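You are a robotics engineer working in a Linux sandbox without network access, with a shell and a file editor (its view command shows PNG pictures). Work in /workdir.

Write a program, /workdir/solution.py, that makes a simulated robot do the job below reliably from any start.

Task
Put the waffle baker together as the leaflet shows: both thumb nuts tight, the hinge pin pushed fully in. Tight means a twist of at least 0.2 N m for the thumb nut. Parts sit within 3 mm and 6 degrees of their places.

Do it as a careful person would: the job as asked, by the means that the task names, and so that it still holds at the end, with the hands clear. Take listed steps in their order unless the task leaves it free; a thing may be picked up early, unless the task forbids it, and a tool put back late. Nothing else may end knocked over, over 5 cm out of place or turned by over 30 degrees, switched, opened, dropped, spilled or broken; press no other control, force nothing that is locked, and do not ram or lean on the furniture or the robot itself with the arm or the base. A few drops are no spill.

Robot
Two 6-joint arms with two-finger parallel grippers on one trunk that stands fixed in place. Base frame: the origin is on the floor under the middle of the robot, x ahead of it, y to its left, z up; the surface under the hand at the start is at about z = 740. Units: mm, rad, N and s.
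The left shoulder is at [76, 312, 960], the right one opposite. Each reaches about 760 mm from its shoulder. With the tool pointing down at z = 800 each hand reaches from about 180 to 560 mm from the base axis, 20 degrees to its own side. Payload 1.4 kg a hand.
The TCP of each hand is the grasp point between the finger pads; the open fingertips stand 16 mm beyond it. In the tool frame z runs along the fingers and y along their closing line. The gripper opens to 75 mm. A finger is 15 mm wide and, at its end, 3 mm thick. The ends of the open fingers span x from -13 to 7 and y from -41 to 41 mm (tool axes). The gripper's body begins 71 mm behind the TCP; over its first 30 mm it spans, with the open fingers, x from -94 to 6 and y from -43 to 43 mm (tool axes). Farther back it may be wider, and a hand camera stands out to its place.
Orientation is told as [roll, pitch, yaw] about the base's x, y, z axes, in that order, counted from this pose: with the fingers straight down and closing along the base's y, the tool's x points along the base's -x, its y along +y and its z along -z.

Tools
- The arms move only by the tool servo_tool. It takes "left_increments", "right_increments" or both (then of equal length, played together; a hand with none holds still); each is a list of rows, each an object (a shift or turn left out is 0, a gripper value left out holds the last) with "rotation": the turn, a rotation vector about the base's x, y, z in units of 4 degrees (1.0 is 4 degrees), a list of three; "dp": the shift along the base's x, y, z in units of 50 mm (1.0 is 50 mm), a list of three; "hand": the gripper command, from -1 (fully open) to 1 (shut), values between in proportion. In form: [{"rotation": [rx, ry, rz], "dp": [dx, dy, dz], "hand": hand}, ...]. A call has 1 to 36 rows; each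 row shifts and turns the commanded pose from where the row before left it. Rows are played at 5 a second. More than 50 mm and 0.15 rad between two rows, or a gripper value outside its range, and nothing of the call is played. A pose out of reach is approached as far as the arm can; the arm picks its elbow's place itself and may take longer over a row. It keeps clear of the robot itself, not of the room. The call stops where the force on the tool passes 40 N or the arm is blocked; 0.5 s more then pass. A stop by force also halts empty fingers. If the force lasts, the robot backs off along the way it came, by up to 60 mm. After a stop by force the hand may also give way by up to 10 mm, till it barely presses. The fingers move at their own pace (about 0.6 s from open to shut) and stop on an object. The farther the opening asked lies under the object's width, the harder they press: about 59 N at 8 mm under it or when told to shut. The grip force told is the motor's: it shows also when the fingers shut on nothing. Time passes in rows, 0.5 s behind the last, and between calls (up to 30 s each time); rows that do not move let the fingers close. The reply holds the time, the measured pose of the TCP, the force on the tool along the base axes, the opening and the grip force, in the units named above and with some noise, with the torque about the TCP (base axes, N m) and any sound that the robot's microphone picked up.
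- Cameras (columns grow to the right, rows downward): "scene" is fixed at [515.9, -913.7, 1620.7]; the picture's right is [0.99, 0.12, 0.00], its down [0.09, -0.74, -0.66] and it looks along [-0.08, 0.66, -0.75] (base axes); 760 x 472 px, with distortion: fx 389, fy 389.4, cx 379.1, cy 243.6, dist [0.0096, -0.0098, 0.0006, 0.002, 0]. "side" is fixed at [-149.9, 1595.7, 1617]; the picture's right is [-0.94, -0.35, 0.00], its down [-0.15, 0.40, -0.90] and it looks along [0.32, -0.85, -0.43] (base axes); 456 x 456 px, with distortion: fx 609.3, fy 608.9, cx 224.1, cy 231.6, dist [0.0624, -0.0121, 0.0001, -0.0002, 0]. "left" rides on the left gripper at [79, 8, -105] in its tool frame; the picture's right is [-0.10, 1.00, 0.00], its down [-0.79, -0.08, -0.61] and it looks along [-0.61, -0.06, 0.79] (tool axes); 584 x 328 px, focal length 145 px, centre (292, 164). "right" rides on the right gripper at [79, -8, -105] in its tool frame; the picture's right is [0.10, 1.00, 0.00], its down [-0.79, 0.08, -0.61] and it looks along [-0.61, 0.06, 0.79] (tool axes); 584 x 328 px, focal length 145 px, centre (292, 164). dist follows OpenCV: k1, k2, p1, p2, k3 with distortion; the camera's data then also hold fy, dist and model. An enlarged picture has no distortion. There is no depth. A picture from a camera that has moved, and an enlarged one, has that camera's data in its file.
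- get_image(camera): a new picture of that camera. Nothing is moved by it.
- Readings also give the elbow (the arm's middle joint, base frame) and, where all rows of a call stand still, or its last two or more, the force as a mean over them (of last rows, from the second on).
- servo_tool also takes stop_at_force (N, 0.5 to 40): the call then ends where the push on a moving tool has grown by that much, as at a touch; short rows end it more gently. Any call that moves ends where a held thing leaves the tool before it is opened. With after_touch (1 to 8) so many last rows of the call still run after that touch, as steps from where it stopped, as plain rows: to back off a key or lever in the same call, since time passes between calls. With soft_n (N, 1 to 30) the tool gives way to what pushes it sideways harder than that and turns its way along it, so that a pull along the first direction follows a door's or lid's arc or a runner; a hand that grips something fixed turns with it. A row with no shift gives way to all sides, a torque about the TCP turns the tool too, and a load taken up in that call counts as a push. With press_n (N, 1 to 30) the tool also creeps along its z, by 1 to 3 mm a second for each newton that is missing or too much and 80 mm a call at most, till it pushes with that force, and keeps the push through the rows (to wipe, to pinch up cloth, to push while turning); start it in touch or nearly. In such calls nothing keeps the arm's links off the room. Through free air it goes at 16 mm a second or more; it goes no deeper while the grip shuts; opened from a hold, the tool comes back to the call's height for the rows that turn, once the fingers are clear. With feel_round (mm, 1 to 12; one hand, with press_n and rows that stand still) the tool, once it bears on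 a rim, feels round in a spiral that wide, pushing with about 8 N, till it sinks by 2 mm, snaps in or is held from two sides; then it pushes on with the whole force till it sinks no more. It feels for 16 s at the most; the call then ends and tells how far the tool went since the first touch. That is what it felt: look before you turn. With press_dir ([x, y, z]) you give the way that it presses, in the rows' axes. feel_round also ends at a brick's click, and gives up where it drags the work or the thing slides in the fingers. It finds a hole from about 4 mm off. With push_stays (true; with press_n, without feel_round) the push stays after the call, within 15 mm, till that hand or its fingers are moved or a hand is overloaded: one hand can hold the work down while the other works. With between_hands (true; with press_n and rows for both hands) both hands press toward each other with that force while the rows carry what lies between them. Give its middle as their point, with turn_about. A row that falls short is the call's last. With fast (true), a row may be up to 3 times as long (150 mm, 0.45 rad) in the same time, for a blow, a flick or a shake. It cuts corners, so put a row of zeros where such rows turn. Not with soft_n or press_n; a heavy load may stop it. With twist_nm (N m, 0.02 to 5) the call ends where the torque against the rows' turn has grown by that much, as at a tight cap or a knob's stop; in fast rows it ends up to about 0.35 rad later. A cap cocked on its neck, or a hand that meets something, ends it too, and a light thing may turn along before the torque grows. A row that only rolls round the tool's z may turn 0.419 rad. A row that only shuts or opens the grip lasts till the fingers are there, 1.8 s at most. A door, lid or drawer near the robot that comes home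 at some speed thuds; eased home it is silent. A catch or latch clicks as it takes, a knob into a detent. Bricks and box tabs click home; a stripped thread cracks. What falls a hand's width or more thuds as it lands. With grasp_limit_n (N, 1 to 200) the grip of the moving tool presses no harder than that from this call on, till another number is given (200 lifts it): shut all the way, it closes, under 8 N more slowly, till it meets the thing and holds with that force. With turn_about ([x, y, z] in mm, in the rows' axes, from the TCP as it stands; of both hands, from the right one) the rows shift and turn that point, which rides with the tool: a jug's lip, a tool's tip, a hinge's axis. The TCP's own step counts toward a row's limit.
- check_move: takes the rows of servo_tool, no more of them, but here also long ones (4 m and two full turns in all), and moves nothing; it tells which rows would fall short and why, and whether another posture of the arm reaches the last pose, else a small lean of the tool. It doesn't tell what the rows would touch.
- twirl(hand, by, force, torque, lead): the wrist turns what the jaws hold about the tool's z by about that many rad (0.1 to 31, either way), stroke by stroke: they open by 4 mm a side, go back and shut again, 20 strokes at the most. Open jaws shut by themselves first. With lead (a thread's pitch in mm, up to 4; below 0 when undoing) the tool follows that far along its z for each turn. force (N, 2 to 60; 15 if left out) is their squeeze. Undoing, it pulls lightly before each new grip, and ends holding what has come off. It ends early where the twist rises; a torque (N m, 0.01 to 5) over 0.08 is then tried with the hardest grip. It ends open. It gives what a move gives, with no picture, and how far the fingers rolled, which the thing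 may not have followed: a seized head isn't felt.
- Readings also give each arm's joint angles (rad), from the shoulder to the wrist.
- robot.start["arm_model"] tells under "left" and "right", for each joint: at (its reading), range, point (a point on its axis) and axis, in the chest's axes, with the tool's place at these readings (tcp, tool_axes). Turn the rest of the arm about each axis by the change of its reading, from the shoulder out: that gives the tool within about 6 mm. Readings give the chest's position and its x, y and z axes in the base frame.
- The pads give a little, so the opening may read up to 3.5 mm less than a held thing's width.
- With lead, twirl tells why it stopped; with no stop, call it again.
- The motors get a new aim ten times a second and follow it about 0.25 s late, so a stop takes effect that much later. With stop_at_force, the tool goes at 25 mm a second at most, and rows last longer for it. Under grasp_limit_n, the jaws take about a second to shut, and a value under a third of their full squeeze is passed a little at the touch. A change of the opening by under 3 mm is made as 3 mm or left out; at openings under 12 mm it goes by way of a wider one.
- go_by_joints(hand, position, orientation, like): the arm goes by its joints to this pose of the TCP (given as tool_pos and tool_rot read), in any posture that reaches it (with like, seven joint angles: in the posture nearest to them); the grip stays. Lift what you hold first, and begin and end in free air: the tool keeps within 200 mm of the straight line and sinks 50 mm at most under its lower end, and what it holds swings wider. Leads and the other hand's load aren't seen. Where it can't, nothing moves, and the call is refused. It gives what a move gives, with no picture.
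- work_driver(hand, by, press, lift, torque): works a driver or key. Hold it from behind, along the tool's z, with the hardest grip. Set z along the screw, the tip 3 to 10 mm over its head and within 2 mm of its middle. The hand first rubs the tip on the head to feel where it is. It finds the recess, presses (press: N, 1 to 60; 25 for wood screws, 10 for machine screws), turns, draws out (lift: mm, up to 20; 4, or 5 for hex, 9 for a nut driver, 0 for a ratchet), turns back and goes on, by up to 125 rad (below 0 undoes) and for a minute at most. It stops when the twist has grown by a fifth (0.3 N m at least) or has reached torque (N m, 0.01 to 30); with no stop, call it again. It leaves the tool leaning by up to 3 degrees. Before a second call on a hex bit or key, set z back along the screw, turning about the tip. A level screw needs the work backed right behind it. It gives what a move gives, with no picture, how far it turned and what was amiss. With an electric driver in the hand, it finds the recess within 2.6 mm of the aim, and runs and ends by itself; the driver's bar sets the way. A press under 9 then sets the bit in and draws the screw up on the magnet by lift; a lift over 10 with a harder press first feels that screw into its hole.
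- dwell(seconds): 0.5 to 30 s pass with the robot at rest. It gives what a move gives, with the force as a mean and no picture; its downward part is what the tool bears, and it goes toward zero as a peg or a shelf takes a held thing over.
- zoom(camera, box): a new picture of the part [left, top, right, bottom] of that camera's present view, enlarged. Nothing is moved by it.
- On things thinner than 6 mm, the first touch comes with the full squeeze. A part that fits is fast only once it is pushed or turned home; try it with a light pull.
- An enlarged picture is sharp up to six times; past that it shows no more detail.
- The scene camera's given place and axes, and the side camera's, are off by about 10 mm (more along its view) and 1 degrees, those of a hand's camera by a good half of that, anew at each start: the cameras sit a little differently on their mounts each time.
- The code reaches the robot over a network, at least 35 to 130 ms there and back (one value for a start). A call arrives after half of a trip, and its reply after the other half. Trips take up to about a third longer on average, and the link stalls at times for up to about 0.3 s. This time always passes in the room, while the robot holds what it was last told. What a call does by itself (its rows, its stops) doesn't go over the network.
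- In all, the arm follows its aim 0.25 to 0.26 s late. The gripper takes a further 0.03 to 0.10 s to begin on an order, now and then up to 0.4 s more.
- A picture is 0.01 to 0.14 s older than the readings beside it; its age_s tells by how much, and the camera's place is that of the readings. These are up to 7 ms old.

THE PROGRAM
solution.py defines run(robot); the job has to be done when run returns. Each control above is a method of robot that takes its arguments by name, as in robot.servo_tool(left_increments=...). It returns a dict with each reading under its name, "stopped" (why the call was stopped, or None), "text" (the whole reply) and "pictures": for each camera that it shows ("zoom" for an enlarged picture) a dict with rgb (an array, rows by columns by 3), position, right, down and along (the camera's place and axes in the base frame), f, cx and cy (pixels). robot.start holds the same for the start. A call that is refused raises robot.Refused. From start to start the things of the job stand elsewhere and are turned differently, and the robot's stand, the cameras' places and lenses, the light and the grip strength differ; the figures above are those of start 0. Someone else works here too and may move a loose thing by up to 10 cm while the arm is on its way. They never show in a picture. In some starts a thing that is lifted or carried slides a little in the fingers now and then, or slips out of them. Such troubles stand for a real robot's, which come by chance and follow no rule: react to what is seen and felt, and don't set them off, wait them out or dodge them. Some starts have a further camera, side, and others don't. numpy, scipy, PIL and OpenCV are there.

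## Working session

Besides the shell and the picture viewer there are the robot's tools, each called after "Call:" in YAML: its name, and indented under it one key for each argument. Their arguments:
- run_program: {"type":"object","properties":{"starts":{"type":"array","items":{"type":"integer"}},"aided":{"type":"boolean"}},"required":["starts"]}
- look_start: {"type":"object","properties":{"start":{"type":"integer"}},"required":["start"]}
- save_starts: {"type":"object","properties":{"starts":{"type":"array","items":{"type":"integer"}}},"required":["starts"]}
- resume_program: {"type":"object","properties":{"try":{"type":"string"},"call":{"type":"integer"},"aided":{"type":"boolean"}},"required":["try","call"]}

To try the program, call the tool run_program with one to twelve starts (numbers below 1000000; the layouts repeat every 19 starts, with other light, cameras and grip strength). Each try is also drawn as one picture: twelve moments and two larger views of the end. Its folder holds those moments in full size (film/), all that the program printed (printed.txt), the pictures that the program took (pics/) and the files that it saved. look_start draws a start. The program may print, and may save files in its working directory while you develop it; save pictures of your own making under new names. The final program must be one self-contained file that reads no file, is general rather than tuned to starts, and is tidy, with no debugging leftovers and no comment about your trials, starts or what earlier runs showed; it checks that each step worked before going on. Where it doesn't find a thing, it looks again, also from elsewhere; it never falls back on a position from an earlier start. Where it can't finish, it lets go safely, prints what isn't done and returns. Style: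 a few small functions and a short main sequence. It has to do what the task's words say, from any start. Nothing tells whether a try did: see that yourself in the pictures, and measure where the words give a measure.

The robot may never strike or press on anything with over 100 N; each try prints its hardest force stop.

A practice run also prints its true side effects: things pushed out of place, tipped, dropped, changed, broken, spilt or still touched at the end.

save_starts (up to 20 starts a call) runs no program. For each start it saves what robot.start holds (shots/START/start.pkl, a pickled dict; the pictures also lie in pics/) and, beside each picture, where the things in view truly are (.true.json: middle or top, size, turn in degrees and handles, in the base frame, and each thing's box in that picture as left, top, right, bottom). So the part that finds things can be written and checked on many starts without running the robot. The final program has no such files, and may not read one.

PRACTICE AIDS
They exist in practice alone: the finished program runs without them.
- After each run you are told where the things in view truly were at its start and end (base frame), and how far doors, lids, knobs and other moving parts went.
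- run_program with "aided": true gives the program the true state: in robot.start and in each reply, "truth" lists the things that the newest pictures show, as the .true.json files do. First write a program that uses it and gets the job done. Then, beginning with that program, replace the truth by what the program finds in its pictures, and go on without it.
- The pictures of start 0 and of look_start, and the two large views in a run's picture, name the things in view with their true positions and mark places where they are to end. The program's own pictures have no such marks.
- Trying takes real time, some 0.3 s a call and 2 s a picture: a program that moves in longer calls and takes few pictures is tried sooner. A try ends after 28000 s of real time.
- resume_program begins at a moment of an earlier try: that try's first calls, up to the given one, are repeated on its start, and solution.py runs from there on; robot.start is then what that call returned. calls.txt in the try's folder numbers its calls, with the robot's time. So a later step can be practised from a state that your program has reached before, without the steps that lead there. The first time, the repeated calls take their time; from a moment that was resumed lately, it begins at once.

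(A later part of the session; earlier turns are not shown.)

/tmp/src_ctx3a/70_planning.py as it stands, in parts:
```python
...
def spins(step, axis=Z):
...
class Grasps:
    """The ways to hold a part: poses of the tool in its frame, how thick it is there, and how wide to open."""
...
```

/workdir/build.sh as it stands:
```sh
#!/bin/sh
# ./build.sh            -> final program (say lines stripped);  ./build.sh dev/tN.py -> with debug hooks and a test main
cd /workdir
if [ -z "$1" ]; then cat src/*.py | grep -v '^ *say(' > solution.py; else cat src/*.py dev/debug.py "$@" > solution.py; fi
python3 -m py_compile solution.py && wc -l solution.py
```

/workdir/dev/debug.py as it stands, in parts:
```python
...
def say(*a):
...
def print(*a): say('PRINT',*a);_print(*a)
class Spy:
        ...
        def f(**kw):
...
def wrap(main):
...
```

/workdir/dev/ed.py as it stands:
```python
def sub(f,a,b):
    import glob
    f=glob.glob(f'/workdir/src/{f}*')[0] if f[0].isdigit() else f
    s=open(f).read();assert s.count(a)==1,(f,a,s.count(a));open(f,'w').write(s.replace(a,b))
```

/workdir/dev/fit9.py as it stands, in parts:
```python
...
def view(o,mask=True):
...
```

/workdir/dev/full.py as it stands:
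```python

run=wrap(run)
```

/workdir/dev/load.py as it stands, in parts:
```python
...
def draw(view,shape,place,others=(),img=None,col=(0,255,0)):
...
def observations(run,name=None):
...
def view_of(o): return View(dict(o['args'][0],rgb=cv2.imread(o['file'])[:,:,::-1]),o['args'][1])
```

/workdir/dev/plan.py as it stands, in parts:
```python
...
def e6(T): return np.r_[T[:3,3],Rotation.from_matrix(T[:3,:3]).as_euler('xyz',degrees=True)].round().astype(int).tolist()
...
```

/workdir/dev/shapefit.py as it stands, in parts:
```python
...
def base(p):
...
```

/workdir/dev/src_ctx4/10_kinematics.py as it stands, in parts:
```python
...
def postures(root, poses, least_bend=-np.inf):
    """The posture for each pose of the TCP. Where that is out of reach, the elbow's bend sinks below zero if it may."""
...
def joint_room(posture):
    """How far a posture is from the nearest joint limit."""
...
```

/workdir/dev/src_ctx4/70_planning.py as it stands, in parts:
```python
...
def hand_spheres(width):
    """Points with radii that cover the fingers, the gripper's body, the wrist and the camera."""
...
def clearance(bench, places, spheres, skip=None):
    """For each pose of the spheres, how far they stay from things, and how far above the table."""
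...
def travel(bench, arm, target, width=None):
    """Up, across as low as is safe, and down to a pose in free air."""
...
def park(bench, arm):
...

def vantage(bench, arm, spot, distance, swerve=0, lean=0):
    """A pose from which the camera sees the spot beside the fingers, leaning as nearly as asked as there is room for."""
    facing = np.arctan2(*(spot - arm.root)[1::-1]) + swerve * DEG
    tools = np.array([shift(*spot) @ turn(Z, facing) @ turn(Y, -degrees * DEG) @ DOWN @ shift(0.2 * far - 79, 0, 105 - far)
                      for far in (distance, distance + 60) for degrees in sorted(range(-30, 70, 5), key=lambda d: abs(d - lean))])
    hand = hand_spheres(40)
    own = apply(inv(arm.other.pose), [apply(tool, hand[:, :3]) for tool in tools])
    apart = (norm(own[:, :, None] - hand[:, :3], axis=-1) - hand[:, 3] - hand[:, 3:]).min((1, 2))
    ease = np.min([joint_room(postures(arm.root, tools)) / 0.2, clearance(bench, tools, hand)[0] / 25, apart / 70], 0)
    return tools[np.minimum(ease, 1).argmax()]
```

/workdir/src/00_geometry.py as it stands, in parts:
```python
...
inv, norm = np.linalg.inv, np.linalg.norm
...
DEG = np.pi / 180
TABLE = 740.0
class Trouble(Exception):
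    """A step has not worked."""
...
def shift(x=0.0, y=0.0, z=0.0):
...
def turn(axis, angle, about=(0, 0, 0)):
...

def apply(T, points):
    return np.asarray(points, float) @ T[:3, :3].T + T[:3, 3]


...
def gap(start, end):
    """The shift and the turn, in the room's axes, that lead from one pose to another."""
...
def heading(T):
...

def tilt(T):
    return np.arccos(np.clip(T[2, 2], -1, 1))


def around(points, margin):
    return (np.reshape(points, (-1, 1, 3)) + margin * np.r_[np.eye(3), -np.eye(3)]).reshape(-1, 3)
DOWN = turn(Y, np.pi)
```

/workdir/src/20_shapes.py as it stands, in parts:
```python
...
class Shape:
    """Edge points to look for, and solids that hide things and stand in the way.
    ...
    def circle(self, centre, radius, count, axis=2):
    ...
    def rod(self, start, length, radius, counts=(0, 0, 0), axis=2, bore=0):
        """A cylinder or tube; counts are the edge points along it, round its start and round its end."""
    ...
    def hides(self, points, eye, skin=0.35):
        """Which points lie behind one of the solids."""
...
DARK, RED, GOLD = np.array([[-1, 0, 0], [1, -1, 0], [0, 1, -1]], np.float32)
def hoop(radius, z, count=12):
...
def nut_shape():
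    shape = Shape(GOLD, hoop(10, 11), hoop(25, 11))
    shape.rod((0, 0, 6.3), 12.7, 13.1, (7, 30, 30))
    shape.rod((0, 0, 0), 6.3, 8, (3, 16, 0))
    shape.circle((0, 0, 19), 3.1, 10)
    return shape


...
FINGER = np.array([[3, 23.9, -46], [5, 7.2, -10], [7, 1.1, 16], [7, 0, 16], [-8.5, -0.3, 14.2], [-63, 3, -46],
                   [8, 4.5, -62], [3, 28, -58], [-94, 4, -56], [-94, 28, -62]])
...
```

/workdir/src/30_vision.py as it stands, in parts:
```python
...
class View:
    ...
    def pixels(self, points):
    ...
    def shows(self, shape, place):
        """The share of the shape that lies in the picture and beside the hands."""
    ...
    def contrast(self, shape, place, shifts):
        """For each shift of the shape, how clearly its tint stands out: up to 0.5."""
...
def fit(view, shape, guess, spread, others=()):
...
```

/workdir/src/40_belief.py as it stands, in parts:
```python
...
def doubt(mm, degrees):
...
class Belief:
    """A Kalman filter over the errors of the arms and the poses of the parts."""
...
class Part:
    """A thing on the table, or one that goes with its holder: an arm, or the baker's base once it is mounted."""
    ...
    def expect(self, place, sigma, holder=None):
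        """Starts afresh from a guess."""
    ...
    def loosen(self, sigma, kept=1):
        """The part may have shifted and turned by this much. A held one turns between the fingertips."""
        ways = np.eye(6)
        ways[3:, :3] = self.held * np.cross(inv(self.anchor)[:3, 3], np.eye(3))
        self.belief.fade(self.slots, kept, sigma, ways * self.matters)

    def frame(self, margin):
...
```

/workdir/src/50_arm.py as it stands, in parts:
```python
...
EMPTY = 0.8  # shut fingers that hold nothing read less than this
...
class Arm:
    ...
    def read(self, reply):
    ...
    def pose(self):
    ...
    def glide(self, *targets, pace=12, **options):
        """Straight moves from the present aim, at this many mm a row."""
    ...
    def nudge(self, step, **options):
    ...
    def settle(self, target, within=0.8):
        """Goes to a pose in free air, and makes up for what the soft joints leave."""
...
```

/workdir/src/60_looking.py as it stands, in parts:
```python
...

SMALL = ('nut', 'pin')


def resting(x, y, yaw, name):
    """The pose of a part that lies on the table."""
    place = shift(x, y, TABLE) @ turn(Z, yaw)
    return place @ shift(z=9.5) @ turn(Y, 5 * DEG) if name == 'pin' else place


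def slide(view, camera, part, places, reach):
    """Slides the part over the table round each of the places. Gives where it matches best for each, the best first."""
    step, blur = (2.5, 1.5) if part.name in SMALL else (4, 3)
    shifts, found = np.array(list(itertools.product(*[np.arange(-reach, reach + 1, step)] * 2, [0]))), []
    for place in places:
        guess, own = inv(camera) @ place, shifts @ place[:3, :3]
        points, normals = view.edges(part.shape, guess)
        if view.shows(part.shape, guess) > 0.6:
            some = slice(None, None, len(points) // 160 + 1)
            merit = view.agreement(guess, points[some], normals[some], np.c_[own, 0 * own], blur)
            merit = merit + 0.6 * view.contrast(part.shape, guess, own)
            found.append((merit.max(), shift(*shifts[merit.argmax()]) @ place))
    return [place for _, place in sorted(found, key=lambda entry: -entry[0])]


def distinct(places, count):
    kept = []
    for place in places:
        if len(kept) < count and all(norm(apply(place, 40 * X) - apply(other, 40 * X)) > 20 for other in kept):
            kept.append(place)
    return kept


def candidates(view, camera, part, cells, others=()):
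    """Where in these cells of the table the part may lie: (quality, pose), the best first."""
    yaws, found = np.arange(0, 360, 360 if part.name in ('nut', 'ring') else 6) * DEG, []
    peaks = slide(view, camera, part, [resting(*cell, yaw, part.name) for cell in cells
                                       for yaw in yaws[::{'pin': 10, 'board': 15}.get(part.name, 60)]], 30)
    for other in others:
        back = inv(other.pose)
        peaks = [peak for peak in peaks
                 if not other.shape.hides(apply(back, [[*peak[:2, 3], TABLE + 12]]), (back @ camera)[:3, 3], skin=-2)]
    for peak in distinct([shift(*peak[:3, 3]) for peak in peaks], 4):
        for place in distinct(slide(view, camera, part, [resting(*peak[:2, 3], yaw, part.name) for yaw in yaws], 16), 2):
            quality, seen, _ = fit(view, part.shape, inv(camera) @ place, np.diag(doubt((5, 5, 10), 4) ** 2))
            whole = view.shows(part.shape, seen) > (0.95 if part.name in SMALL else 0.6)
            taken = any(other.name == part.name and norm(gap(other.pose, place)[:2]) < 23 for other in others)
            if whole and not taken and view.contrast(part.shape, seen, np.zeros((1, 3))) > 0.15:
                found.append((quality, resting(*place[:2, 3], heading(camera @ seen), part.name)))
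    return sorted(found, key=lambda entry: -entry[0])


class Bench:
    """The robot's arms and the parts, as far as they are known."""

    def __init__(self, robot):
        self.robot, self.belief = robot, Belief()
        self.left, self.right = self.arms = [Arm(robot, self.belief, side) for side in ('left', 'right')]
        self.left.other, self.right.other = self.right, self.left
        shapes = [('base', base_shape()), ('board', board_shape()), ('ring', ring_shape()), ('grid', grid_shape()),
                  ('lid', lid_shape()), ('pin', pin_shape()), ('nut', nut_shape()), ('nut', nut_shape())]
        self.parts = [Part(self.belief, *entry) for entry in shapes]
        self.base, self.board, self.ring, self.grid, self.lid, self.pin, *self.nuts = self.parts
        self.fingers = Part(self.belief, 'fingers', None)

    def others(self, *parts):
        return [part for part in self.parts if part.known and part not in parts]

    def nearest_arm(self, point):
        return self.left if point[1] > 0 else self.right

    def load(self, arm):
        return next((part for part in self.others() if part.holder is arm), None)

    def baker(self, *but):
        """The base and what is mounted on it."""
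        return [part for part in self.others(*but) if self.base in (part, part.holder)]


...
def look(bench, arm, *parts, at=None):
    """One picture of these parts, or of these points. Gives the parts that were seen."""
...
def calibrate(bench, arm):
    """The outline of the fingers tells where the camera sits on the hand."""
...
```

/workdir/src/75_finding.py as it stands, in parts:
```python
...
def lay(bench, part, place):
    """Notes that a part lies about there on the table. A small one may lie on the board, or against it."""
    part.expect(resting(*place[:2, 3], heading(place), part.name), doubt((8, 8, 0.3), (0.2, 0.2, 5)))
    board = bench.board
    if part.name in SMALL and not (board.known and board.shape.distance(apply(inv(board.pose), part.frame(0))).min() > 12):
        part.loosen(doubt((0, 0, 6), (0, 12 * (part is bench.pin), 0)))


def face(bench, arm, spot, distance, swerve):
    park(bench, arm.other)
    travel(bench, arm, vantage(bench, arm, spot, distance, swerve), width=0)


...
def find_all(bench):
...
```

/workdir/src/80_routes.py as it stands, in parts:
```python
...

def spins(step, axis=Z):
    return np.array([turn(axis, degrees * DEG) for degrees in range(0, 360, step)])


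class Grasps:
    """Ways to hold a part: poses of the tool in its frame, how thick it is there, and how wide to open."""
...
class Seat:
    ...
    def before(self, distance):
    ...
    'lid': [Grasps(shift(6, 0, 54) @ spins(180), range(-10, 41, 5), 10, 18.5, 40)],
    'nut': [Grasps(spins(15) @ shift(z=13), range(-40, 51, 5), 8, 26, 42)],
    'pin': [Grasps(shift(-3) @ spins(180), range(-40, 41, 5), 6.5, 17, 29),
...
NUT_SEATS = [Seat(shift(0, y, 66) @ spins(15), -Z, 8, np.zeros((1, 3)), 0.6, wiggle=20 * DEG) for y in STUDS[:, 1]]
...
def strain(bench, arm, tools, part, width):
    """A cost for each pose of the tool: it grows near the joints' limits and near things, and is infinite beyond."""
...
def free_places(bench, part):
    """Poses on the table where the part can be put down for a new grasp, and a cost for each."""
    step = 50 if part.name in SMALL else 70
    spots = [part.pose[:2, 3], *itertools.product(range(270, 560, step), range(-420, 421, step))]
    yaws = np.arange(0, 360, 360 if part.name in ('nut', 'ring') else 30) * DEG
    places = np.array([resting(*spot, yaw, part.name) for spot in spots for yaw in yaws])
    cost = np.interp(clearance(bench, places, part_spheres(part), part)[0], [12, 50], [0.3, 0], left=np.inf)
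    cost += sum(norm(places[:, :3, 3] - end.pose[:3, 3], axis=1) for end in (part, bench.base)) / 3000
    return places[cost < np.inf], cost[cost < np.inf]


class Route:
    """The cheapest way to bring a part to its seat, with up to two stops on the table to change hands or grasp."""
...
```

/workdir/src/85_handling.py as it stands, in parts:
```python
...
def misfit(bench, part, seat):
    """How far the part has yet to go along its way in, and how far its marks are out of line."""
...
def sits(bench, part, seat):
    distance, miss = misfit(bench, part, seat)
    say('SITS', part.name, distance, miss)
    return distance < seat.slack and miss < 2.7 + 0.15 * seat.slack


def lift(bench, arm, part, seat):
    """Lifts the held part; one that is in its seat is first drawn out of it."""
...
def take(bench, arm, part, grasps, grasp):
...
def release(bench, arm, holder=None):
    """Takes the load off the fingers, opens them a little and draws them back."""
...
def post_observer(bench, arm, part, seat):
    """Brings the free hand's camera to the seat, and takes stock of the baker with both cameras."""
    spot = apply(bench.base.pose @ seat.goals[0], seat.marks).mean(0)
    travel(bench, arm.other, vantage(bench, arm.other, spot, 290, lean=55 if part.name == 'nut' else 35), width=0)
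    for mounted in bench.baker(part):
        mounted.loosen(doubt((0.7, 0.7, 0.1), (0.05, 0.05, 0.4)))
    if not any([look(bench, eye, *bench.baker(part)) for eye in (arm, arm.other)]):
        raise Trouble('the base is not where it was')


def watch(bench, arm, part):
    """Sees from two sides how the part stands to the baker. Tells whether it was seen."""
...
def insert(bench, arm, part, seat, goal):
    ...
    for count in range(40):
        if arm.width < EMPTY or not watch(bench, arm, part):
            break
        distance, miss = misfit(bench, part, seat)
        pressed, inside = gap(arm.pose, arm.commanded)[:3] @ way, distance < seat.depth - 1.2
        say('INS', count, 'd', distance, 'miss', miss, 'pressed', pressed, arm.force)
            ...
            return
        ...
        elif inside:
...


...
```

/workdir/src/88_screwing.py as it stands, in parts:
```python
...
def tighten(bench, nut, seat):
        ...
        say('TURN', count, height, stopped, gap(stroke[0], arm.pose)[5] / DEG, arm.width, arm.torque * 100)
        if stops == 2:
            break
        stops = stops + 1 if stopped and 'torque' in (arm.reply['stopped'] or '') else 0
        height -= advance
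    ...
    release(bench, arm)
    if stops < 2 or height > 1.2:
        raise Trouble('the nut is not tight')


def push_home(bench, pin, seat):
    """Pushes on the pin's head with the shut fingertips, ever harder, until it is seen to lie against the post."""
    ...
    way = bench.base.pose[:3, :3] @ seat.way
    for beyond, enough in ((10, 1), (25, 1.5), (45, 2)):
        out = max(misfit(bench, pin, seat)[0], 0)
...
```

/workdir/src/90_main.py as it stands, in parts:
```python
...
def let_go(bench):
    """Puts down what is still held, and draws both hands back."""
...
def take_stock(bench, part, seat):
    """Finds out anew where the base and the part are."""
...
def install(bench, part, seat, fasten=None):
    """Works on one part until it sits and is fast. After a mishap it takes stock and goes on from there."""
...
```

```bash
cd /workdir && grep "ROUTE pin" runs/027_start37/log.txt; python3 mont.py v/a.png 2 1 runs/027_start37/o210.jpg runs/027_start37/o211.jpg runs/027_start37/o220.jpg runs/027_start22/o259.jpg runs/027_start22/o258.jpg runs/027_start22/o247.jpg
```

```text
c436 ROUTE pin left [-3.7 2.1 11.8 -10.2 -9.8 1.8]
c453 ROUTE pin right [-0.1 0 10 0 -5 180]
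c524 ROUTE pin right [-0.1 0 10 0 -5 180]
c549 ROUTE pin right [-8.1 0 10.3 0 -40 0]
```

View /workdir/v/a.png

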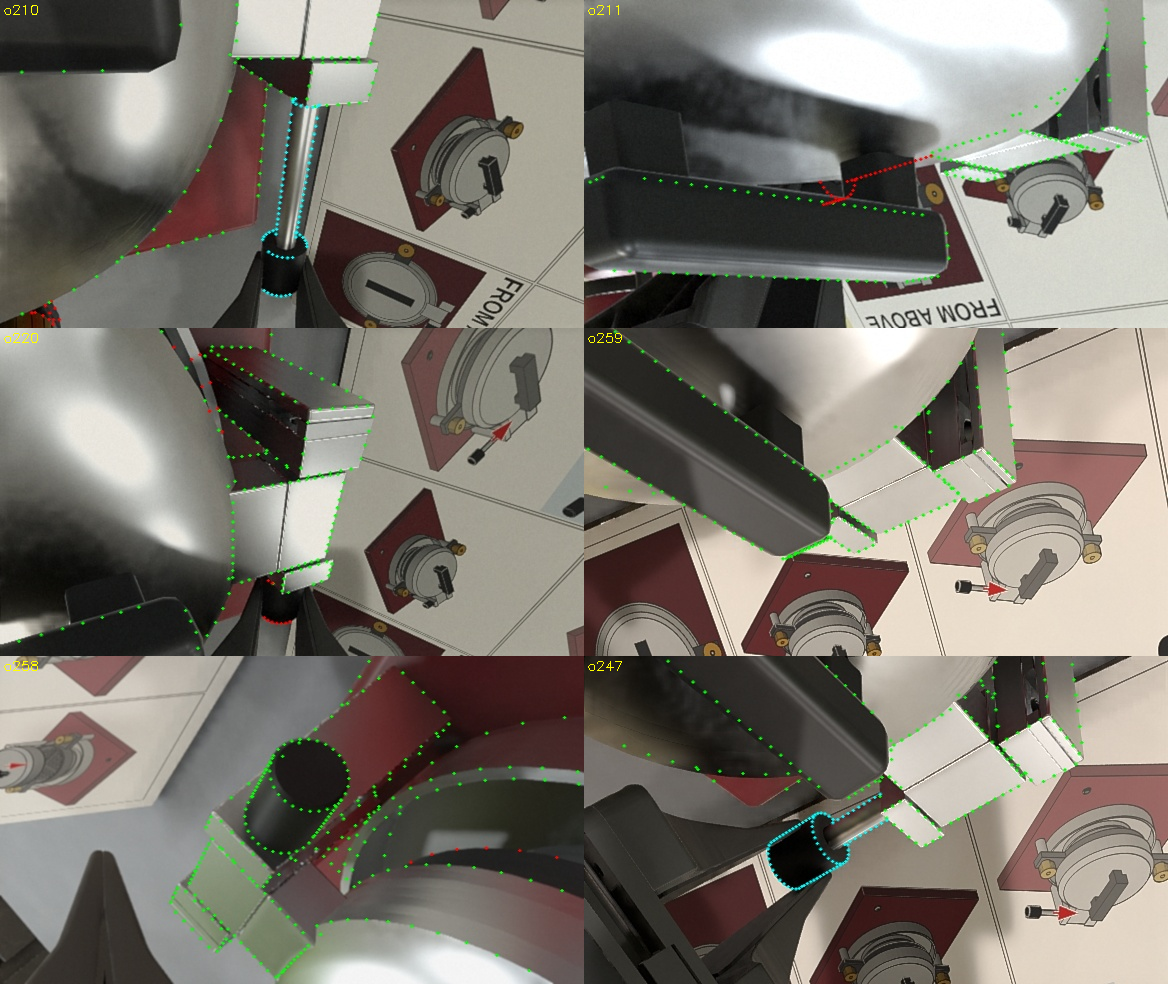

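```bash
cd /workdir && python3 - <<'EOF'
exec(open('/workdir/dev/ed.py').read())
# geometry
sub('80',"""def spins(step, axis=Z):
    return np.array([turn(axis, degrees * DEG) for degrees in range(0, 360, step)])


""","")
sub('00',"""def apply(T, points):""","""def spins(step, axis=Z):
    return np.array([turn(axis, degrees * DEG) for degrees in range(0, 360, step)])


def apply(T, points):""")
sub('00',"""def tilt(T):
    return np.arccos(np.clip(T[2, 2], -1, 1))


""","")
# nut shape
sub('20',"""    shape = Shape(GOLD, hoop(10, 11), hoop(25, 11))
    shape.rod((0, 0, 6.3), 12.7, 13.1, (7, 30, 30))
    shape.rod((0, 0, 0), 6.3, 8, (3, 16, 0))
    shape.circle((0, 0, 19), 3.1, 10)
""","""    shape = Shape(GOLD, hoop(10, 11), np.r_[hoop(28, -2, 5), -hoop(28, -24, 5), [[0, 0, -20], [0, 0, 42]]])
    shape.rod((0, 0, 6.3), 12.7, 13.1, (7, 30, 30))
    shape.rod((0, 0, 0), 6.3, 8, (3, 16, 0))
    for z in (0, 19):
        shape.circle((0, 0, z), 3.1, 10)
""")
sub('40',"""        ways = np.eye(6)
        ways[3:, :3] = self.held * np.cross(inv(self.anchor)[:3, 3], np.eye(3))
""","""        ways = np.kron(np.eye(2), (turn(Z, -heading(self.pose)) @ self.pose)[:3, :3])
        ways[3:, :3] = self.held * np.cross(inv(self.anchor)[:3, 3], ways[3:, 3:])
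""")
sub('40',"The part may have shifted and turned by this much. A held one turns between the fingertips.","The part may have shifted and turned by this much, z being upright. A held one turns between the fingertips.")
s=open('src/60_looking.py').read()
a=s.index("SMALL = ");b=s.index("def slide(")
s=s[:a]+'''SMALL = ('nut', 'pin')
LIES = {'nut': [shift(), shift(z=13.1) @ turn(Y, np.pi / 2) @ shift(z=-12.7), shift(z=19) @ DOWN],
        'pin': [shift(z=9.6) @ turn(Y, 5.3 * DEG)]}


def rests(part, step, tumbled):
    """The poses in which a part can lie on the table under the origin, turned in steps of so many degrees."""
    return np.concatenate([shift(z=TABLE) @ spins(step if part.matters[5] or abs(lie[2, 2]) < 0.5 else 360) @ lie
                           for lie in LIES.get(part.name, [shift()])[:3 if tumbled else 1]])


'''+s[b:]
a=s.index("def distinct(");b=s.index("class Bench")
s=s[:a]+'''def distinct(places, count):
    kept, lever = [], (40, 0, 40)
    for place in places:
        if len(kept) < count and all(norm(apply(place, lever) - apply(other, lever)) > 20 for other in kept):
            kept.append(place)
    return kept


def candidates(view, camera, part, cells, others=()):
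    """Where in these cells of the table the part may lie: (quality, pose), the best first."""
    tumbled, found = part.name == 'nut' and part.mishaps > 0, []
    coarse = rests(part, {'nut': 45, 'pin': 60, 'board': 90}.get(part.name, 360), tumbled)
    peaks = slide(view, camera, part, [shift(*cell) @ rest for cell in cells for rest in coarse], 30)
    for other in others:
        back = inv(other.pose)
        peaks = [peak for peak in peaks
                 if not other.shape.hides(apply(back, [[*peak[:2, 3], TABLE + 12]]), (back @ camera)[:3, 3], skin=-2)]
    for peak in distinct([shift(*peak[:2, 3]) for peak in peaks], 4):
        for place in distinct(slide(view, camera, part, peak @ rests(part, 6, tumbled), 20), 6 if tumbled else 2):
            quality, seen, _ = fit(view, part.shape, inv(camera) @ place, np.diag(doubt((6, 6, 9), 4) ** 2))
            whole = view.shows(part.shape, seen) > (0.95 if part.name in SMALL else 0.6)
            taken = any(other.name == part.name and norm(gap(other.pose, place)[:2]) < 23 for other in others)
            if whole and not taken and view.contrast(part.shape, seen, np.zeros((1, 3))) > 0.15:
                found.append((quality, pose((camera @ seen)[:3, :3], place[:3, 3])))
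    return sorted(found, key=lambda entry: -entry[0])


'''+s[b:]
open('src/60_looking.py','w').write(s)
sub('75',"""    part.expect(resting(*place[:2, 3], heading(place), part.name), doubt((8, 8, 0.3), (0.2, 0.2, 5)))
    board = bench.board
""","""    axis, board = 2 if part.name == 'nut' else 0, bench.board
    rest = max(rests(part, 2, True), key=lambda rest: rest[:, axis] @ place[:, axis])
    part.expect(shift(*gap(rest, place)[:2]) @ rest, doubt((8, 8, 0.3), (0.2, 0.2, 5)))
""")
sub('80',"""    yaws = np.arange(0, 360, 360 if part.name in ('nut', 'ring') else 30) * DEG
    places = np.array([resting(*spot, yaw, part.name) for spot in spots for yaw in yaws])
""","""    places = np.concatenate([shift(*spot) @ rests(part, 30, part.pose[2, 2] < 0.7) for spot in spots])
""")
sub('80',"""    'nut': [Grasps(spins(15) @ shift(z=13), range(-40, 51, 5), 8, 26, 42)],""","""    'nut': [Grasps(spins(15) @ shift(z=13), range(-40, 51, 5), 8, 26, 42),
            Grasps([shift(z=12) @ over @ flip for over in spins(90, Y)[1:] for flip in spins(180)], range(-40, 51, 10), 4.5, 26, 42)],""")
s=open('src/70_planning.py').read()
a=s.index("def vantage(")
s=s[:a]+'''def vantage(bench, arm, points, distance, swerve=0, lean=0):
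    """A pose from which the camera sees the points beside the fingers, as nearly as asked as there is room for."""
    spot, hand = np.mean(points, 0), hand_spheres(40)
    facing = np.arctan2(*(spot - arm.root)[1::-1]) + swerve * DEG
    choices = np.array(list(itertools.product((0, -20, 20, -40, 40), range(-30, 70, 5), (distance, distance + 60))))
    tools = np.array([shift(*spot) @ turn(Z, facing + aside * DEG) @ turn(Y, -degrees * DEG) @ DOWN
                      @ shift(0.2 * far - 79, 0, 105 - far) for aside, degrees, far in choices])
    own = apply(inv(arm.other.pose), [apply(tool, hand[:, :3]) for tool in tools])
    apart = (norm(own[:, :, None] - hand[:, :3], axis=-1) - hand[:, 3] - hand[:, 3:]).min((1, 2))
    ease = np.min([joint_room(postures(arm.root, tools)) / 0.2, clearance(bench, tools, hand)[0] / 25, apart / 70], 0)
    eyes = (tools @ arm.mount)[:, :3, 3]
    hidden = sum(sum(part.shape.hides(apply(inv(part.pose), eyes), apply(inv(part.pose), point), skin=-3)
                     for part in bench.baker() if part.name not in SMALL) > 0 for point in points)
    return tools[(np.minimum(ease, 1) - 0.1 * hidden - abs(choices - [0, lean, distance]) @ [0.002, 0.001, 0.001]).argmax()]
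'''
open('src/70_planning.py','w').write(s)
sub('75',"""def face(bench, arm, spot, distance, swerve):
    park(bench, arm.other)
    travel(bench, arm, vantage(bench, arm, spot, distance, swerve), width=0)""","""def face(bench, arm, spot, distance, swerve):
    park(bench, arm.other)
    travel(bench, arm, vantage(bench, arm, [spot], distance, swerve, lean=20 if distance < 300 else 0), width=0)""")
sub('85',"""    spot = apply(bench.base.pose @ seat.goals[0], seat.marks).mean(0)
    travel(bench, arm.other, vantage(bench, arm.other, spot, 290,""","""    points = np.concatenate([apply(bench.base.pose @ seat.before(out) @ seat.goals[0], seat.marks) for out in (0, seat.depth + 5)])
    travel(bench, arm.other, vantage(bench, arm.other, points, 290,""")
sub('85',"miss < 2.7 + 0.15 * seat.slack","miss < 4 + 0.1 * seat.slack")
sub('85',"""        if arm.width < EMPTY or not watch(bench, arm, part):
            break
        distance, miss = misfit(bench, part, seat)
""","""        seen = watch(bench, arm, part)
        distance, miss = misfit(bench, part, seat)
        if arm.width < EMPTY or not (seen or distance < seat.slack):
            break
""")
sub('88',"""        if stops == 2:
            break
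        stops = stops + 1 if""","""        if stops == 2 and height < 1.2:
            return release(bench, arm)
        stops = (stops + 1) % 3 if""")
sub('88',"""    if stops < 2 or height > 1.2:
        raise Trouble('the nut is not tight')""","""    raise Trouble('the nut is not tight')""")
s=open('src/88_screwing.py').read()
a=s.index("    for beyond, enough in")
s=s[:a]+'''    for beyond in (12, 22, 32):
        out = max(misfit(bench, pin, seat)[0], 0)
        behind = shift(*-(out + 20) * way) @ tool
        park(bench, arm.other)
        travel(bench, arm, shift(z=40) @ behind, width=0)
        look(bench, arm, *bench.baker(), at=pin.frame(30))
        arm.settle(behind)
        arm.nudge(gap(behind, shift(*beyond * way) @ tool), pace=4)
        say('PUSHED', e6(inv(head_end[0]) @ arm.pose @ shift(*FINGER[4])), arm.force)
        arm.glide(behind, shift(z=70) @ behind)
        pin.expect(bench.base.pose @ seat.before(out / 2) @ seat.goals[0], doubt((out / 2 + 3, 0.2, 0.2), 0.3), bench.base)
        if is_home(bench, pin, seat):
            return
    raise Trouble('the pin is not fully in')
'''
s=s.replace('''def push_home(''','''def is_home(bench, pin, seat):
    """Looks across the pin at the gap between its head and the post."""
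    head = pin.pose[:3, 3]
    arm = bench.nearest_arm(head)
    face(bench, arm, head, 220, (heading(bench.base.pose) - np.arctan2(*(head - arm.root)[1::-1])) / DEG)
    seen = look(bench, arm, *bench.baker(), at=pin.frame(30))
    say('HOME', *misfit(bench, pin, seat))
    return pin in seen and misfit(bench, pin, seat)[0] < 1.3


def push_home(''')
open('src/88_screwing.py','w').write(s)
EOF
grep -n "resting\|tilt(" src/*.py; ./build.sh dev/full.py
cat > dev/tumble_test.py <<'EOF'
__name__='x'
exec(open('/workdir/dev/plan.py').read())
np.set_printoptions(precision=2)
ims=[]
for run,lo in (('027_start35',85),('027_start23',0),('027_start25',0),('027_start32',0)):
    O=[o for o in observations(run,'nut') if not o['held'] and o['no']>=lo and o['q']>0.1 and 150<o['g'][2,3]]
    for o in O[:6]:
        v=view_of(o);p=Part(Belief(),'nut',nut_shape());p.mishaps=1;c=(o['cam']@o['g'])[:2,3];t0=time.time()
        F=candidates(v,o['cam'],p,c+np.array(list(itertools.product((-60,0,60),repeat=2))))
        best={}
        for q,T in F: best.setdefault(round(T[2,2]),q)
        print(run,o['no'],round(o['g'][2,3]),{k:round(float(q),2) for k,q in best.items()},f'{time.time()-t0:.1f}s')
        if F:
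            T=fit(v,p.shape,inv(o['cam'])@F[0][1],np.diag(doubt(6,4)**2))[1];im=draw(v,p.shape,T);u=v.pixels(apply(T,10*Z)).astype(int)
            im=np.pad(im,((90,90),(90,90),(0,0)))[u[1]:u[1]+180,u[0]:u[0]+180];ims.append(im)
ims+=[ims[0]*0]*(-len(ims)%6)
cv2.imwrite('/workdir/v/a.png',np.vstack([np.hstack(ims[i:i+6]) for i in range(0,len(ims),6)]))
EOF
python3 dev/tumble_test.py
```

```text
1448 solution.py
027_start35 85 404 {1: 0.5, -1: 0.41, 0: 0.4} 1.1s
027_start35 86 222 {1: 0.36, 0: 0.35, -1: 0.27} 1.2s
027_start35 87 180 {0: 0.23, 1: 0.19, -1: 0.15} 1.1s
027_start35 89 416 {1: 0.5, 0: 0.42} 1.0s
027_start35 90 219 {1: 0.35, -1: 0.25, 0: 0.18} 1.1s
027_start35 93 418 {1: 0.48, 0: 0.39, -1: 0.37} 1.0s
027_start23 10 288 {1: 0.63, -1: 0.44, 0: 0.26} 1.0s
027_start23 10 288 {1: 0.56, -1: 0.35, 0: 0.19} 0.9s
027_start23 13 197 {1: 0.57, -1: 0.43, 0: 0.17} 1.2s
027_start23 14 201 {1: 0.61, -1: 0.39, 0: 0.22} 1.0s
027_start23 90 157 {1: 0.57, -1: 0.34, 0: 0.23} 0.8s
027_start25 10 475 {1: 0.55, -1: 0.39, 0: 0.28} 0.9s
027_start25 13 205 {1: 0.61, 0: 0.3} 0.9s
027_start25 22 284 {1: 0.6, -1: 0.41, 0: 0.23} 1.0s
027_start25 23 205 {1: 0.56, -1: 0.41, 0: 0.22} 1.1s
027_start25 88 164 {1: 0.56, -1: 0.4, 0: 0.23} 0.3s
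027_start25 89 153 {1: 0.55, 0: 0.23} 0.3s
027_start32 10 292 {1: 0.69, -1: 0.5, 0: 0.31} 1.0s
027_start32 13 213 {1: 0.64, -1: 0.43, 0: 0.22} 1.1s
027_start32 21 442 {1: 0.6, 0: 0.46, -1: 0.45} 0.9s
027_start32 22 216 {1: 0.58, 0: 0.34, -1: 0.31} 1.0s
027_start32 128 158 {1: 0.52, 0: 0.24} 0.3s
```

View /workdir/v/a.png

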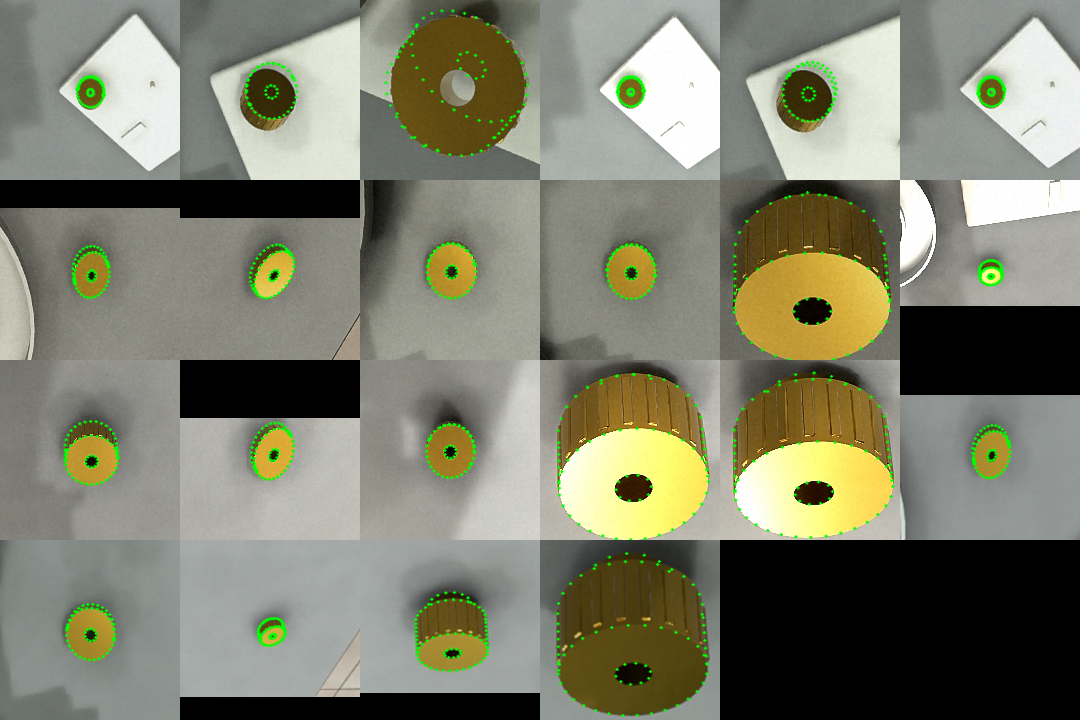

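```bash
cd /workdir && python3 - <<'EOF'
exec(open('/workdir/dev/ed.py').read())
sub('60',"LIES = {'nut': [shift(), shift(z=13.1) @ turn(Y, np.pi / 2) @ shift(z=-12.7), shift(z=19) @ DOWN],","LIES = {'nut': [shift(x, 0, z) @ turn(Y, degrees * DEG) for x, z, degrees in ((0, 0, 0), (-8, 6.2, 51), (-12, 13.1, 90), (0, 19, 180))],")
sub('60',"[:3 if tumbled else 1]","[:4 if tumbled else 1]")
sub('60',"abs(lie[2, 2]) < 0.5","abs(lie[2, 2]) < 0.9")
sub('/workdir/dev/tumble_test.py',"round(T[2,2])","min((0,51,90,180),key=lambda a:abs(np.arccos(np.clip(T[2,2],-1,1))/DEG-a))")
sub('/workdir/dev/tumble_test.py',"(('027_start35',85),('027_start23',0),('027_start25',0),('027_start32',0))","(('027_start35',85),('027_start32',0))")
EOF
python3 dev/tumble_test.py
cat > dev/t10.py <<'EOF'

# practice main: drops a nut on purpose, then recovers it and stands it on a stud
def main(robot):
    b=Bench(robot)
    for arm in b.arms: park(b,arm);calibrate(b,arm)
    find_all(b)
    rng=np.random.default_rng(int(abs(b.base.pose[1,3])*100))
    for nut,seat in zip(b.nuts,NUT_SEATS):
        try:
            r=nut.route=Route(b,nut,seat);take(b,r.arm,nut,r.grasps,r.grasp);lift(b,r.arm,nut,seat)
            P,c=free_places(b,nut);P=P[(P[:,0,3]>340)&(P[:,1,3]>b.base.pose[1,3]+100)]
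            want=shift(z=45)@P[:,None]@spins(30)@turn(Y,rng.choice([55,90,90,120])*DEG)
            hold=inv(nut.pose)@r.arm.pose;spin=turn(Z,-np.arctan2(-hold[0,1],hold[1,1]))
            T=np.concatenate([(want@f@spin@hold).reshape(-1,4,4) for f in spins(180)]);k=(strain(b,r.arm,T,nut,42)+rng.random(len(T))*.3).argmin()
            travel(b,r.arm,T[k]);say('DROP',e6(nut.pose));release(b,r.arm)
        except Trouble as e: say('T',e)
        nut.mishaps=1;let_go(b);take_stock(b,nut,seat);say('LIES',nut.known and e6(nut.pose))
        try: install(b,nut,seat)
        except Trouble as e: print(e)
    let_go(b)
run=wrap(main)
EOF
./build.sh dev/t10.py
```

```text
027_start35 85 404 {51: 0.65, 0: 0.5} 1.3s
027_start35 86 222 {51: 0.55, 0: 0.37, 180: 0.28} 1.3s
027_start35 87 180 {51: 0.48, 90: 0.23, 0: 0.2, 180: 0.17} 1.3s
027_start35 89 416 {51: 0.66, 0: 0.51} 1.3s
027_start35 90 219 {51: 0.58, 0: 0.35, 180: 0.23} 1.3s
027_start35 93 418 {51: 0.64, 0: 0.47} 1.2s
027_start32 10 292 {0: 0.69, 180: 0.5, 51: 0.5} 1.2s
027_start32 13 213 {0: 0.64, 51: 0.46, 180: 0.45} 1.2s
027_start32 21 442 {51: 0.6, 0: 0.6, 90: 0.44} 1.2s
027_start32 22 216 {0: 0.58, 51: 0.42, 90: 0.33} 1.1s
027_start32 128 158 {0: 0.52, 90: 0.28, 51: 0.27} 0.6s
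1467 solution.py
```

Call:
run_program:
  starts: [24,25,27,28,31,35]
  aided: true

```text
start 24: the program ran to its end; ended at 880 s after 366 calls; force stops 1, the hardest at 65 N; side effects: wb nut1 on the floor; picture: runs/028_start24/film.png
truly, at the start (base frame, mm): waffle baker base middle [507.0, -148.0, 784.0], turned -97.0 degrees; drip ring middle [532.0, 79.0, 750.0], turned -99.0 degrees; waffle grid middle [363.0, -572.0, 749.0], turned -169.0 degrees; waffle baker lid middle [478.0, -359.0, 770.0], turned -97.0 degrees; hinge pin middle [601.0, 252.0, 747.0], turned -92.0 degrees; thumb nut middle [320.0, 114.0, 749.0], turned 23.0 degrees; thumb nut middle [347.0, 181.0, 749.0], turned 8.0 degrees; small parts board middle [504.0, 290.0, 748.0], turned -96.0 degrees; letter l tile middle [356.0, -855.0, 775.0], turned -96.0 degrees
truly, at the end (base frame, mm): waffle baker base middle [507.0, -148.0, 784.0], turned -97.0 degrees; drip ring middle [532.0, 79.0, 750.0], turned -99.0 degrees; waffle grid middle [363.0, -572.0, 749.0], turned -169.0 degrees; waffle baker lid middle [478.0, -359.0, 770.0], turned -97.0 degrees; hinge pin middle [601.0, 252.0, 747.0], turned -92.0 degrees; thumb nut middle [511.0, -249.0, 815.0], turned -36.0 degrees; thumb nut middle [2939.0, 704.0, 13.0], turned -167.0 degrees; small parts board middle [504.0, 290.0, 748.0], turned -96.0 degrees
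the nut could not be found

start 25: the program did not end by itself; ended at 185 s after 102 calls; force stops 1, the hardest at 87 N; side effects: none; picture: runs/028_start25/film.png
truly, at the start (base frame, mm): waffle baker base middle [521.0, -85.0, 784.0], turned -94.0 degrees; drip ring middle [487.0, 142.0, 750.0], turned -93.0 degrees; waffle grid middle [421.0, -554.0, 749.0], turned 160.0 degrees; waffle baker lid middle [437.0, -314.0, 770.0], turned 89.0 degrees; hinge pin middle [407.0, 357.0, 747.0], turned -102.0 degrees; thumb nut middle [283.0, 258.0, 749.0], turned 17.0 degrees; thumb nut middle [580.0, 275.0, 749.0], turned -72.0 degrees; small parts board middle [473.0, 337.0, 748.0], turned -93.0 degrees; letter l tile middle [380.0, -815.0, 775.0], turned -93.0 degrees
truly, at the end (base frame, mm): waffle baker base middle [521.0, -85.0, 784.0], turned -94.0 degrees; drip ring middle [487.0, 142.0, 750.0], turned -93.0 degrees; waffle grid middle [421.0, -554.0, 749.0], turned 160.0 degrees; waffle baker lid middle [437.0, -314.0, 770.0], turned 89.0 degrees; hinge pin middle [407.0, 357.0, 747.0], turned -102.0 degrees; thumb nut middle [283.0, 258.0, 749.0], turned 17.0 degrees; thumb nut middle [621.0, 448.0, 753.0], turned 113.0 degrees; small parts board middle [472.0, 337.0, 748.0], turned -94.0 degrees
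Mishap: the left hand was stopped on its way.

start 27: the program did not end by itself; ended at 112 s after 62 calls; force stops 0; side effects: none; picture: runs/028_start27/film.png
truly, at the start (base frame, mm): waffle baker base middle [527.0, 68.0, 784.0], turned -95.0 degrees; drip ring middle [520.0, 316.0, 750.0], turned -96.0 degrees; waffle grid middle [577.0, -454.0, 749.0], turned -166.0 degrees; waffle baker lid middle [434.0, -173.0, 770.0], turned -76.0 degrees; hinge pin middle [436.0, 527.0, 747.0], turned -111.0 degrees; thumb nut middle [675.0, 468.0, 749.0], turned 106.0 degrees; thumb nut middle [301.0, 439.0, 749.0], turned 167.0 degrees; small parts board middle [531.0, 506.0, 748.0], turned -97.0 degrees
truly, at the end (base frame, mm): waffle baker base middle [527.0, 68.0, 784.0], turned -95.0 degrees; drip ring middle [520.0, 316.0, 750.0], turned -96.0 degrees; waffle grid middle [577.0, -454.0, 749.0], turned -166.0 degrees; waffle baker lid middle [434.0, -173.0, 770.0], turned -76.0 degrees; hinge pin middle [436.0, 527.0, 747.0], turned -111.0 degrees; thumb nut middle [346.0, 363.0, 753.0], turned 30.0 degrees; thumb nut middle [301.0, 439.0, 749.0], turned 167.0 degrees; small parts board middle [531.0, 506.0, 748.0], turned -97.0 degrees; letter l tile middle [375.0, -639.0, 775.0], turned -97.0 degrees; letter f tile middle [444.0, -647.0, 775.0], turned -97.0 degrees; letter l tile middle [368.0, -695.0, 775.0], turned -97.0 degrees; letter h tile middle [438.0, -702.0, 775.0], turned -97.0 degrees; letter a tile middle [514.0, -655.0, 775.0], turned -97.0 degrees; tile holder middle [438.0, -702.0, 749.0], turned -97.0 degrees; letter m tile middle [362.0, -750.0, 775.0], turned -97.0 degrees; letter e tile middle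 [508.0, -710.0, 775.0], turned -97.0 degrees

start 28: the program ran to its end; ended at 729 s after 308 calls; force stops 0; side effects: none; picture: runs/028_start28/film.png
truly, at the start (base frame, mm): waffle baker base middle [507.0, -142.0, 784.0], turned -105.0 degrees; drip ring middle [511.0, 97.0, 750.0], turned -96.0 degrees; waffle grid middle [504.0, -613.0, 749.0], turned 171.0 degrees; waffle baker lid middle [418.0, -377.0, 770.0], turned -92.0 degrees; hinge pin middle [517.0, 337.0, 747.0], turned -34.0 degrees; thumb nut middle [649.0, 171.0, 749.0], turned -88.0 degrees; thumb nut middle [274.0, 53.0, 749.0], turned -130.0 degrees; small parts board middle [433.0, 320.0, 748.0], turned -91.0 degrees
truly, at the end (base frame, mm): waffle baker base middle [507.0, -142.0, 784.0], turned -105.0 degrees; drip ring middle [511.0, 97.0, 750.0], turned -96.0 degrees; waffle grid middle [504.0, -613.0, 749.0], turned 171.0 degrees; waffle baker lid middle [418.0, -377.0, 770.0], turned -92.0 degrees; hinge pin middle [517.0, 337.0, 747.0], turned -34.0 degrees; thumb nut middle [547.0, -50.0, 815.0], turned -101.0 degrees; thumb nut middle [497.0, -243.0, 815.0], turned -171.0 degrees; small parts board middle [433.0, 320.0, 748.0], turned -91.0 degrees
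Mishap: the nut is not where it was.
Mishap: the nut is not where it was.
Mishap: the nut is not where it was.
Mishap: the nut is not where it was.

start 31: the program ran to its end; ended at 527 s after 298 calls; force stops 1, the hardest at 58 N; side effects: wb pin on the floor; picture: runs/028_start31/film.png
truly, at the start (base frame, mm): waffle baker base middle [517.0, 33.0, 784.0], turned -95.0 degrees; drip ring middle [555.0, 295.0, 750.0], turned -91.0 degrees; waffle grid middle [551.0, -504.0, 749.0], turned 137.0 degrees; waffle baker lid middle [570.0, -242.0, 770.0], turned -72.0 degrees; hinge pin middle [587.0, 604.0, 748.0], turned -82.0 degrees; thumb nut middle [338.0, 482.0, 749.0], turned -119.0 degrees; thumb nut middle [317.0, 212.0, 749.0], turned -132.0 degrees; small parts board middle [547.0, 515.0, 748.0], turned -96.0 degrees
truly, at the end (base frame, mm): waffle baker base middle [517.0, 33.0, 784.0], turned -95.0 degrees; drip ring middle [555.0, 295.0, 750.0], turned -91.0 degrees; waffle grid middle [551.0, -504.0, 749.0], turned 137.0 degrees; waffle baker lid middle [570.0, -242.0, 770.0], turned -72.0 degrees; hinge pin middle [573.0, 749.0, 7.0], turned -4.0 degrees; thumb nut middle [542.0, 131.0, 815.0], turned -166.0 degrees; thumb nut middle [525.0, -68.0, 815.0], turned 86.0 degrees; letter l tile middle [462.0, -692.0, 775.0], turned -89.0 degrees; small parts board middle [551.0, 517.0, 748.0], turned -96.0 degrees; letter f tile middle [532.0, -691.0, 775.0], turned -89.0 degrees; letter l tile middle [463.0, -748.0, 775.0], turned -89.0 degrees; letter h tile middle [533.0, -747.0, 775.0], turned -89.0 degrees
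Mishap: the nut is not where it was.

start 35: the program did not end by itself; ended at 294 s after 88 calls; force stops 0; side effects: none; picture: runs/028_start35/film.png
truly, at the start (base frame, mm): waffle baker base middle [567.0, 96.0, 784.0], turned -90.0 degrees; drip ring middle [504.0, 326.0, 750.0], turned -88.0 degrees; waffle grid middle [575.0, -422.0, 749.0], turned -63.0 degrees; waffle baker lid middle [525.0, -146.0, 770.0], turned -83.0 degrees; hinge pin middle [331.0, 579.0, 747.0], turned 70.0 degrees; thumb nut middle [664.0, 328.0, 749.0], turned 88.0 degrees; thumb nut middle [389.0, 464.0, 757.0], turned -94.0 degrees; small parts board middle [383.0, 523.0, 748.0], turned -114.0 degrees
truly, at the end (base frame, mm): waffle baker base middle [567.0, 96.0, 784.0], turned -90.0 degrees; drip ring middle [504.0, 326.0, 750.0], turned -88.0 degrees; waffle grid middle [575.0, -422.0, 749.0], turned -63.0 degrees; waffle baker lid middle [525.0, -146.0, 770.0], turned -83.0 degrees; hinge pin middle [331.0, 579.0, 747.0], turned 70.0 degrees; thumb nut middle [664.0, 328.0, 749.0], turned 88.0 degrees; thumb nut middle [389.0, 333.0, 749.0], turned -169.0 degrees; small parts board middle [383.0, 523.0, 748.0], turned -114.0 degrees; letter l tile middle [512.0, -638.0, 775.0], turned -88.0 degrees; letter l tile middle [514.0, -694.0, 775.0], turned -88.0 degrees; letter f tile middle [582.0, -636.0, 775.0], turned -88.0 degrees; letter h tile middle [584.0, -692.0, 775.0], turned -88.0 degrees; letter m tile middle [516.0, -750.0, 775.0], turned -88.0 degrees
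Mishap: the nut is out of reach.
Mishap: the nut is out of reach.
Mishap: the nut is out of reach.
Mishap: the nut is out of reach.
```

```bash
cd /workdir; cat > s.sh <<'EOF'
python3 /workdir/sum.py $1 | sed 's/the held thing left the tool/LEFT/g; s/<c[0-9]* the \(left\|right\) hand was stopped on its way.>//g; s/ (\(left\|right\) hand)//g; s/the force on the tool changed by as much as was asked/TOUCH/g; s/(the readings are from after the stop)//g'
EOF
chmod +x s.sh; ./s.sh 028
```

```text
028_start24: <c55 DROP [248.5 84.8 758.3 -64.5 46.3 -76]> <c174 LIES False> <c286 the nut could not be found> <c300 row 21: the force on the tool passed its limit at 65 N > <c300 T the right hand was stopped on its way> <c321 LIES [320.2 73.6 740 0 0 0]> | c321 NUT r i8 d0.1 p-6 s(-0.3,0.5) [c366 cpu309 real781 pics145 clk880]
028_start25: <c61 row 24: the force on the tool passed its limit at 87 N > <c61 T the left hand was stopped on its way> <c78 LIES [577.6 282.5 740 0 0 0]> | c78 NUT l <c92 row 5: LEFT> 
028_start27: <c53 DROP [373.2 328.2 788.2 -19.9 51.6 -84.7]> <c62 LIES [362.5 360.6 753.1 -0.5 90 120.5]>
028_start28: <c60 DROP [518.8 380.7 785.7 88.7 75.1 -151.6]> <c76 LIES [506.7 399 739.9 0 0 0]> | c76 NUT l <c78 the nut is not where it was.> | c144 NUT l i11 d-0.3 p-1 s(-0.0,0.2) <c200 T the nut is not where it was> <c214 LIES [336.7 65.8 746.2 -0.1 51 160]> | c214 NUT r <c217 the nut is not where it was.> | c227 NUT r <c230 the nut is not where it was.> | c240 NUT r <c243 the nut is not where it was.> | c257 NUT r i10 d0.1 p3 s(0.1,0.2) [c308 cpu255 real679 pics138 clk729]
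028_start31: c133 FOUND ['base', 'board', 'ring', 'grid', 'lid', 'nut', 'nut'] <c146 row 31: the force on the tool passed its limit at 58 N > <c146 T the left hand was stopped on its way> <c160 LIES [418.4 380.9 740 0 0 0]> | c160 NUT l <c166 the nut is not where it was.> | c175 NUT l i9 d0.1 p-10 s(-0.3,0.5) <c232 DROP [371.7 182.4 791.2 -50.7 25.3 -131.2]> <c241 LIES [369.9 182.5 740 0 0 0]> | c241 NUT r i11 d0.1 p0 s(0.0,0.3) [c298 cpu134 real487 pics136 clk527]
028_start35: <c51 DROP [369.9 377.9 785.9 35.2 44.7 -45]> <c60 LIES [388.4 330.9 759 -180 0 -180]> <c60 the nut is out of reach.> <c67 the nut is out of reach.> <c74 the nut is out of reach.> <c81 the nut is out of reach.>
```

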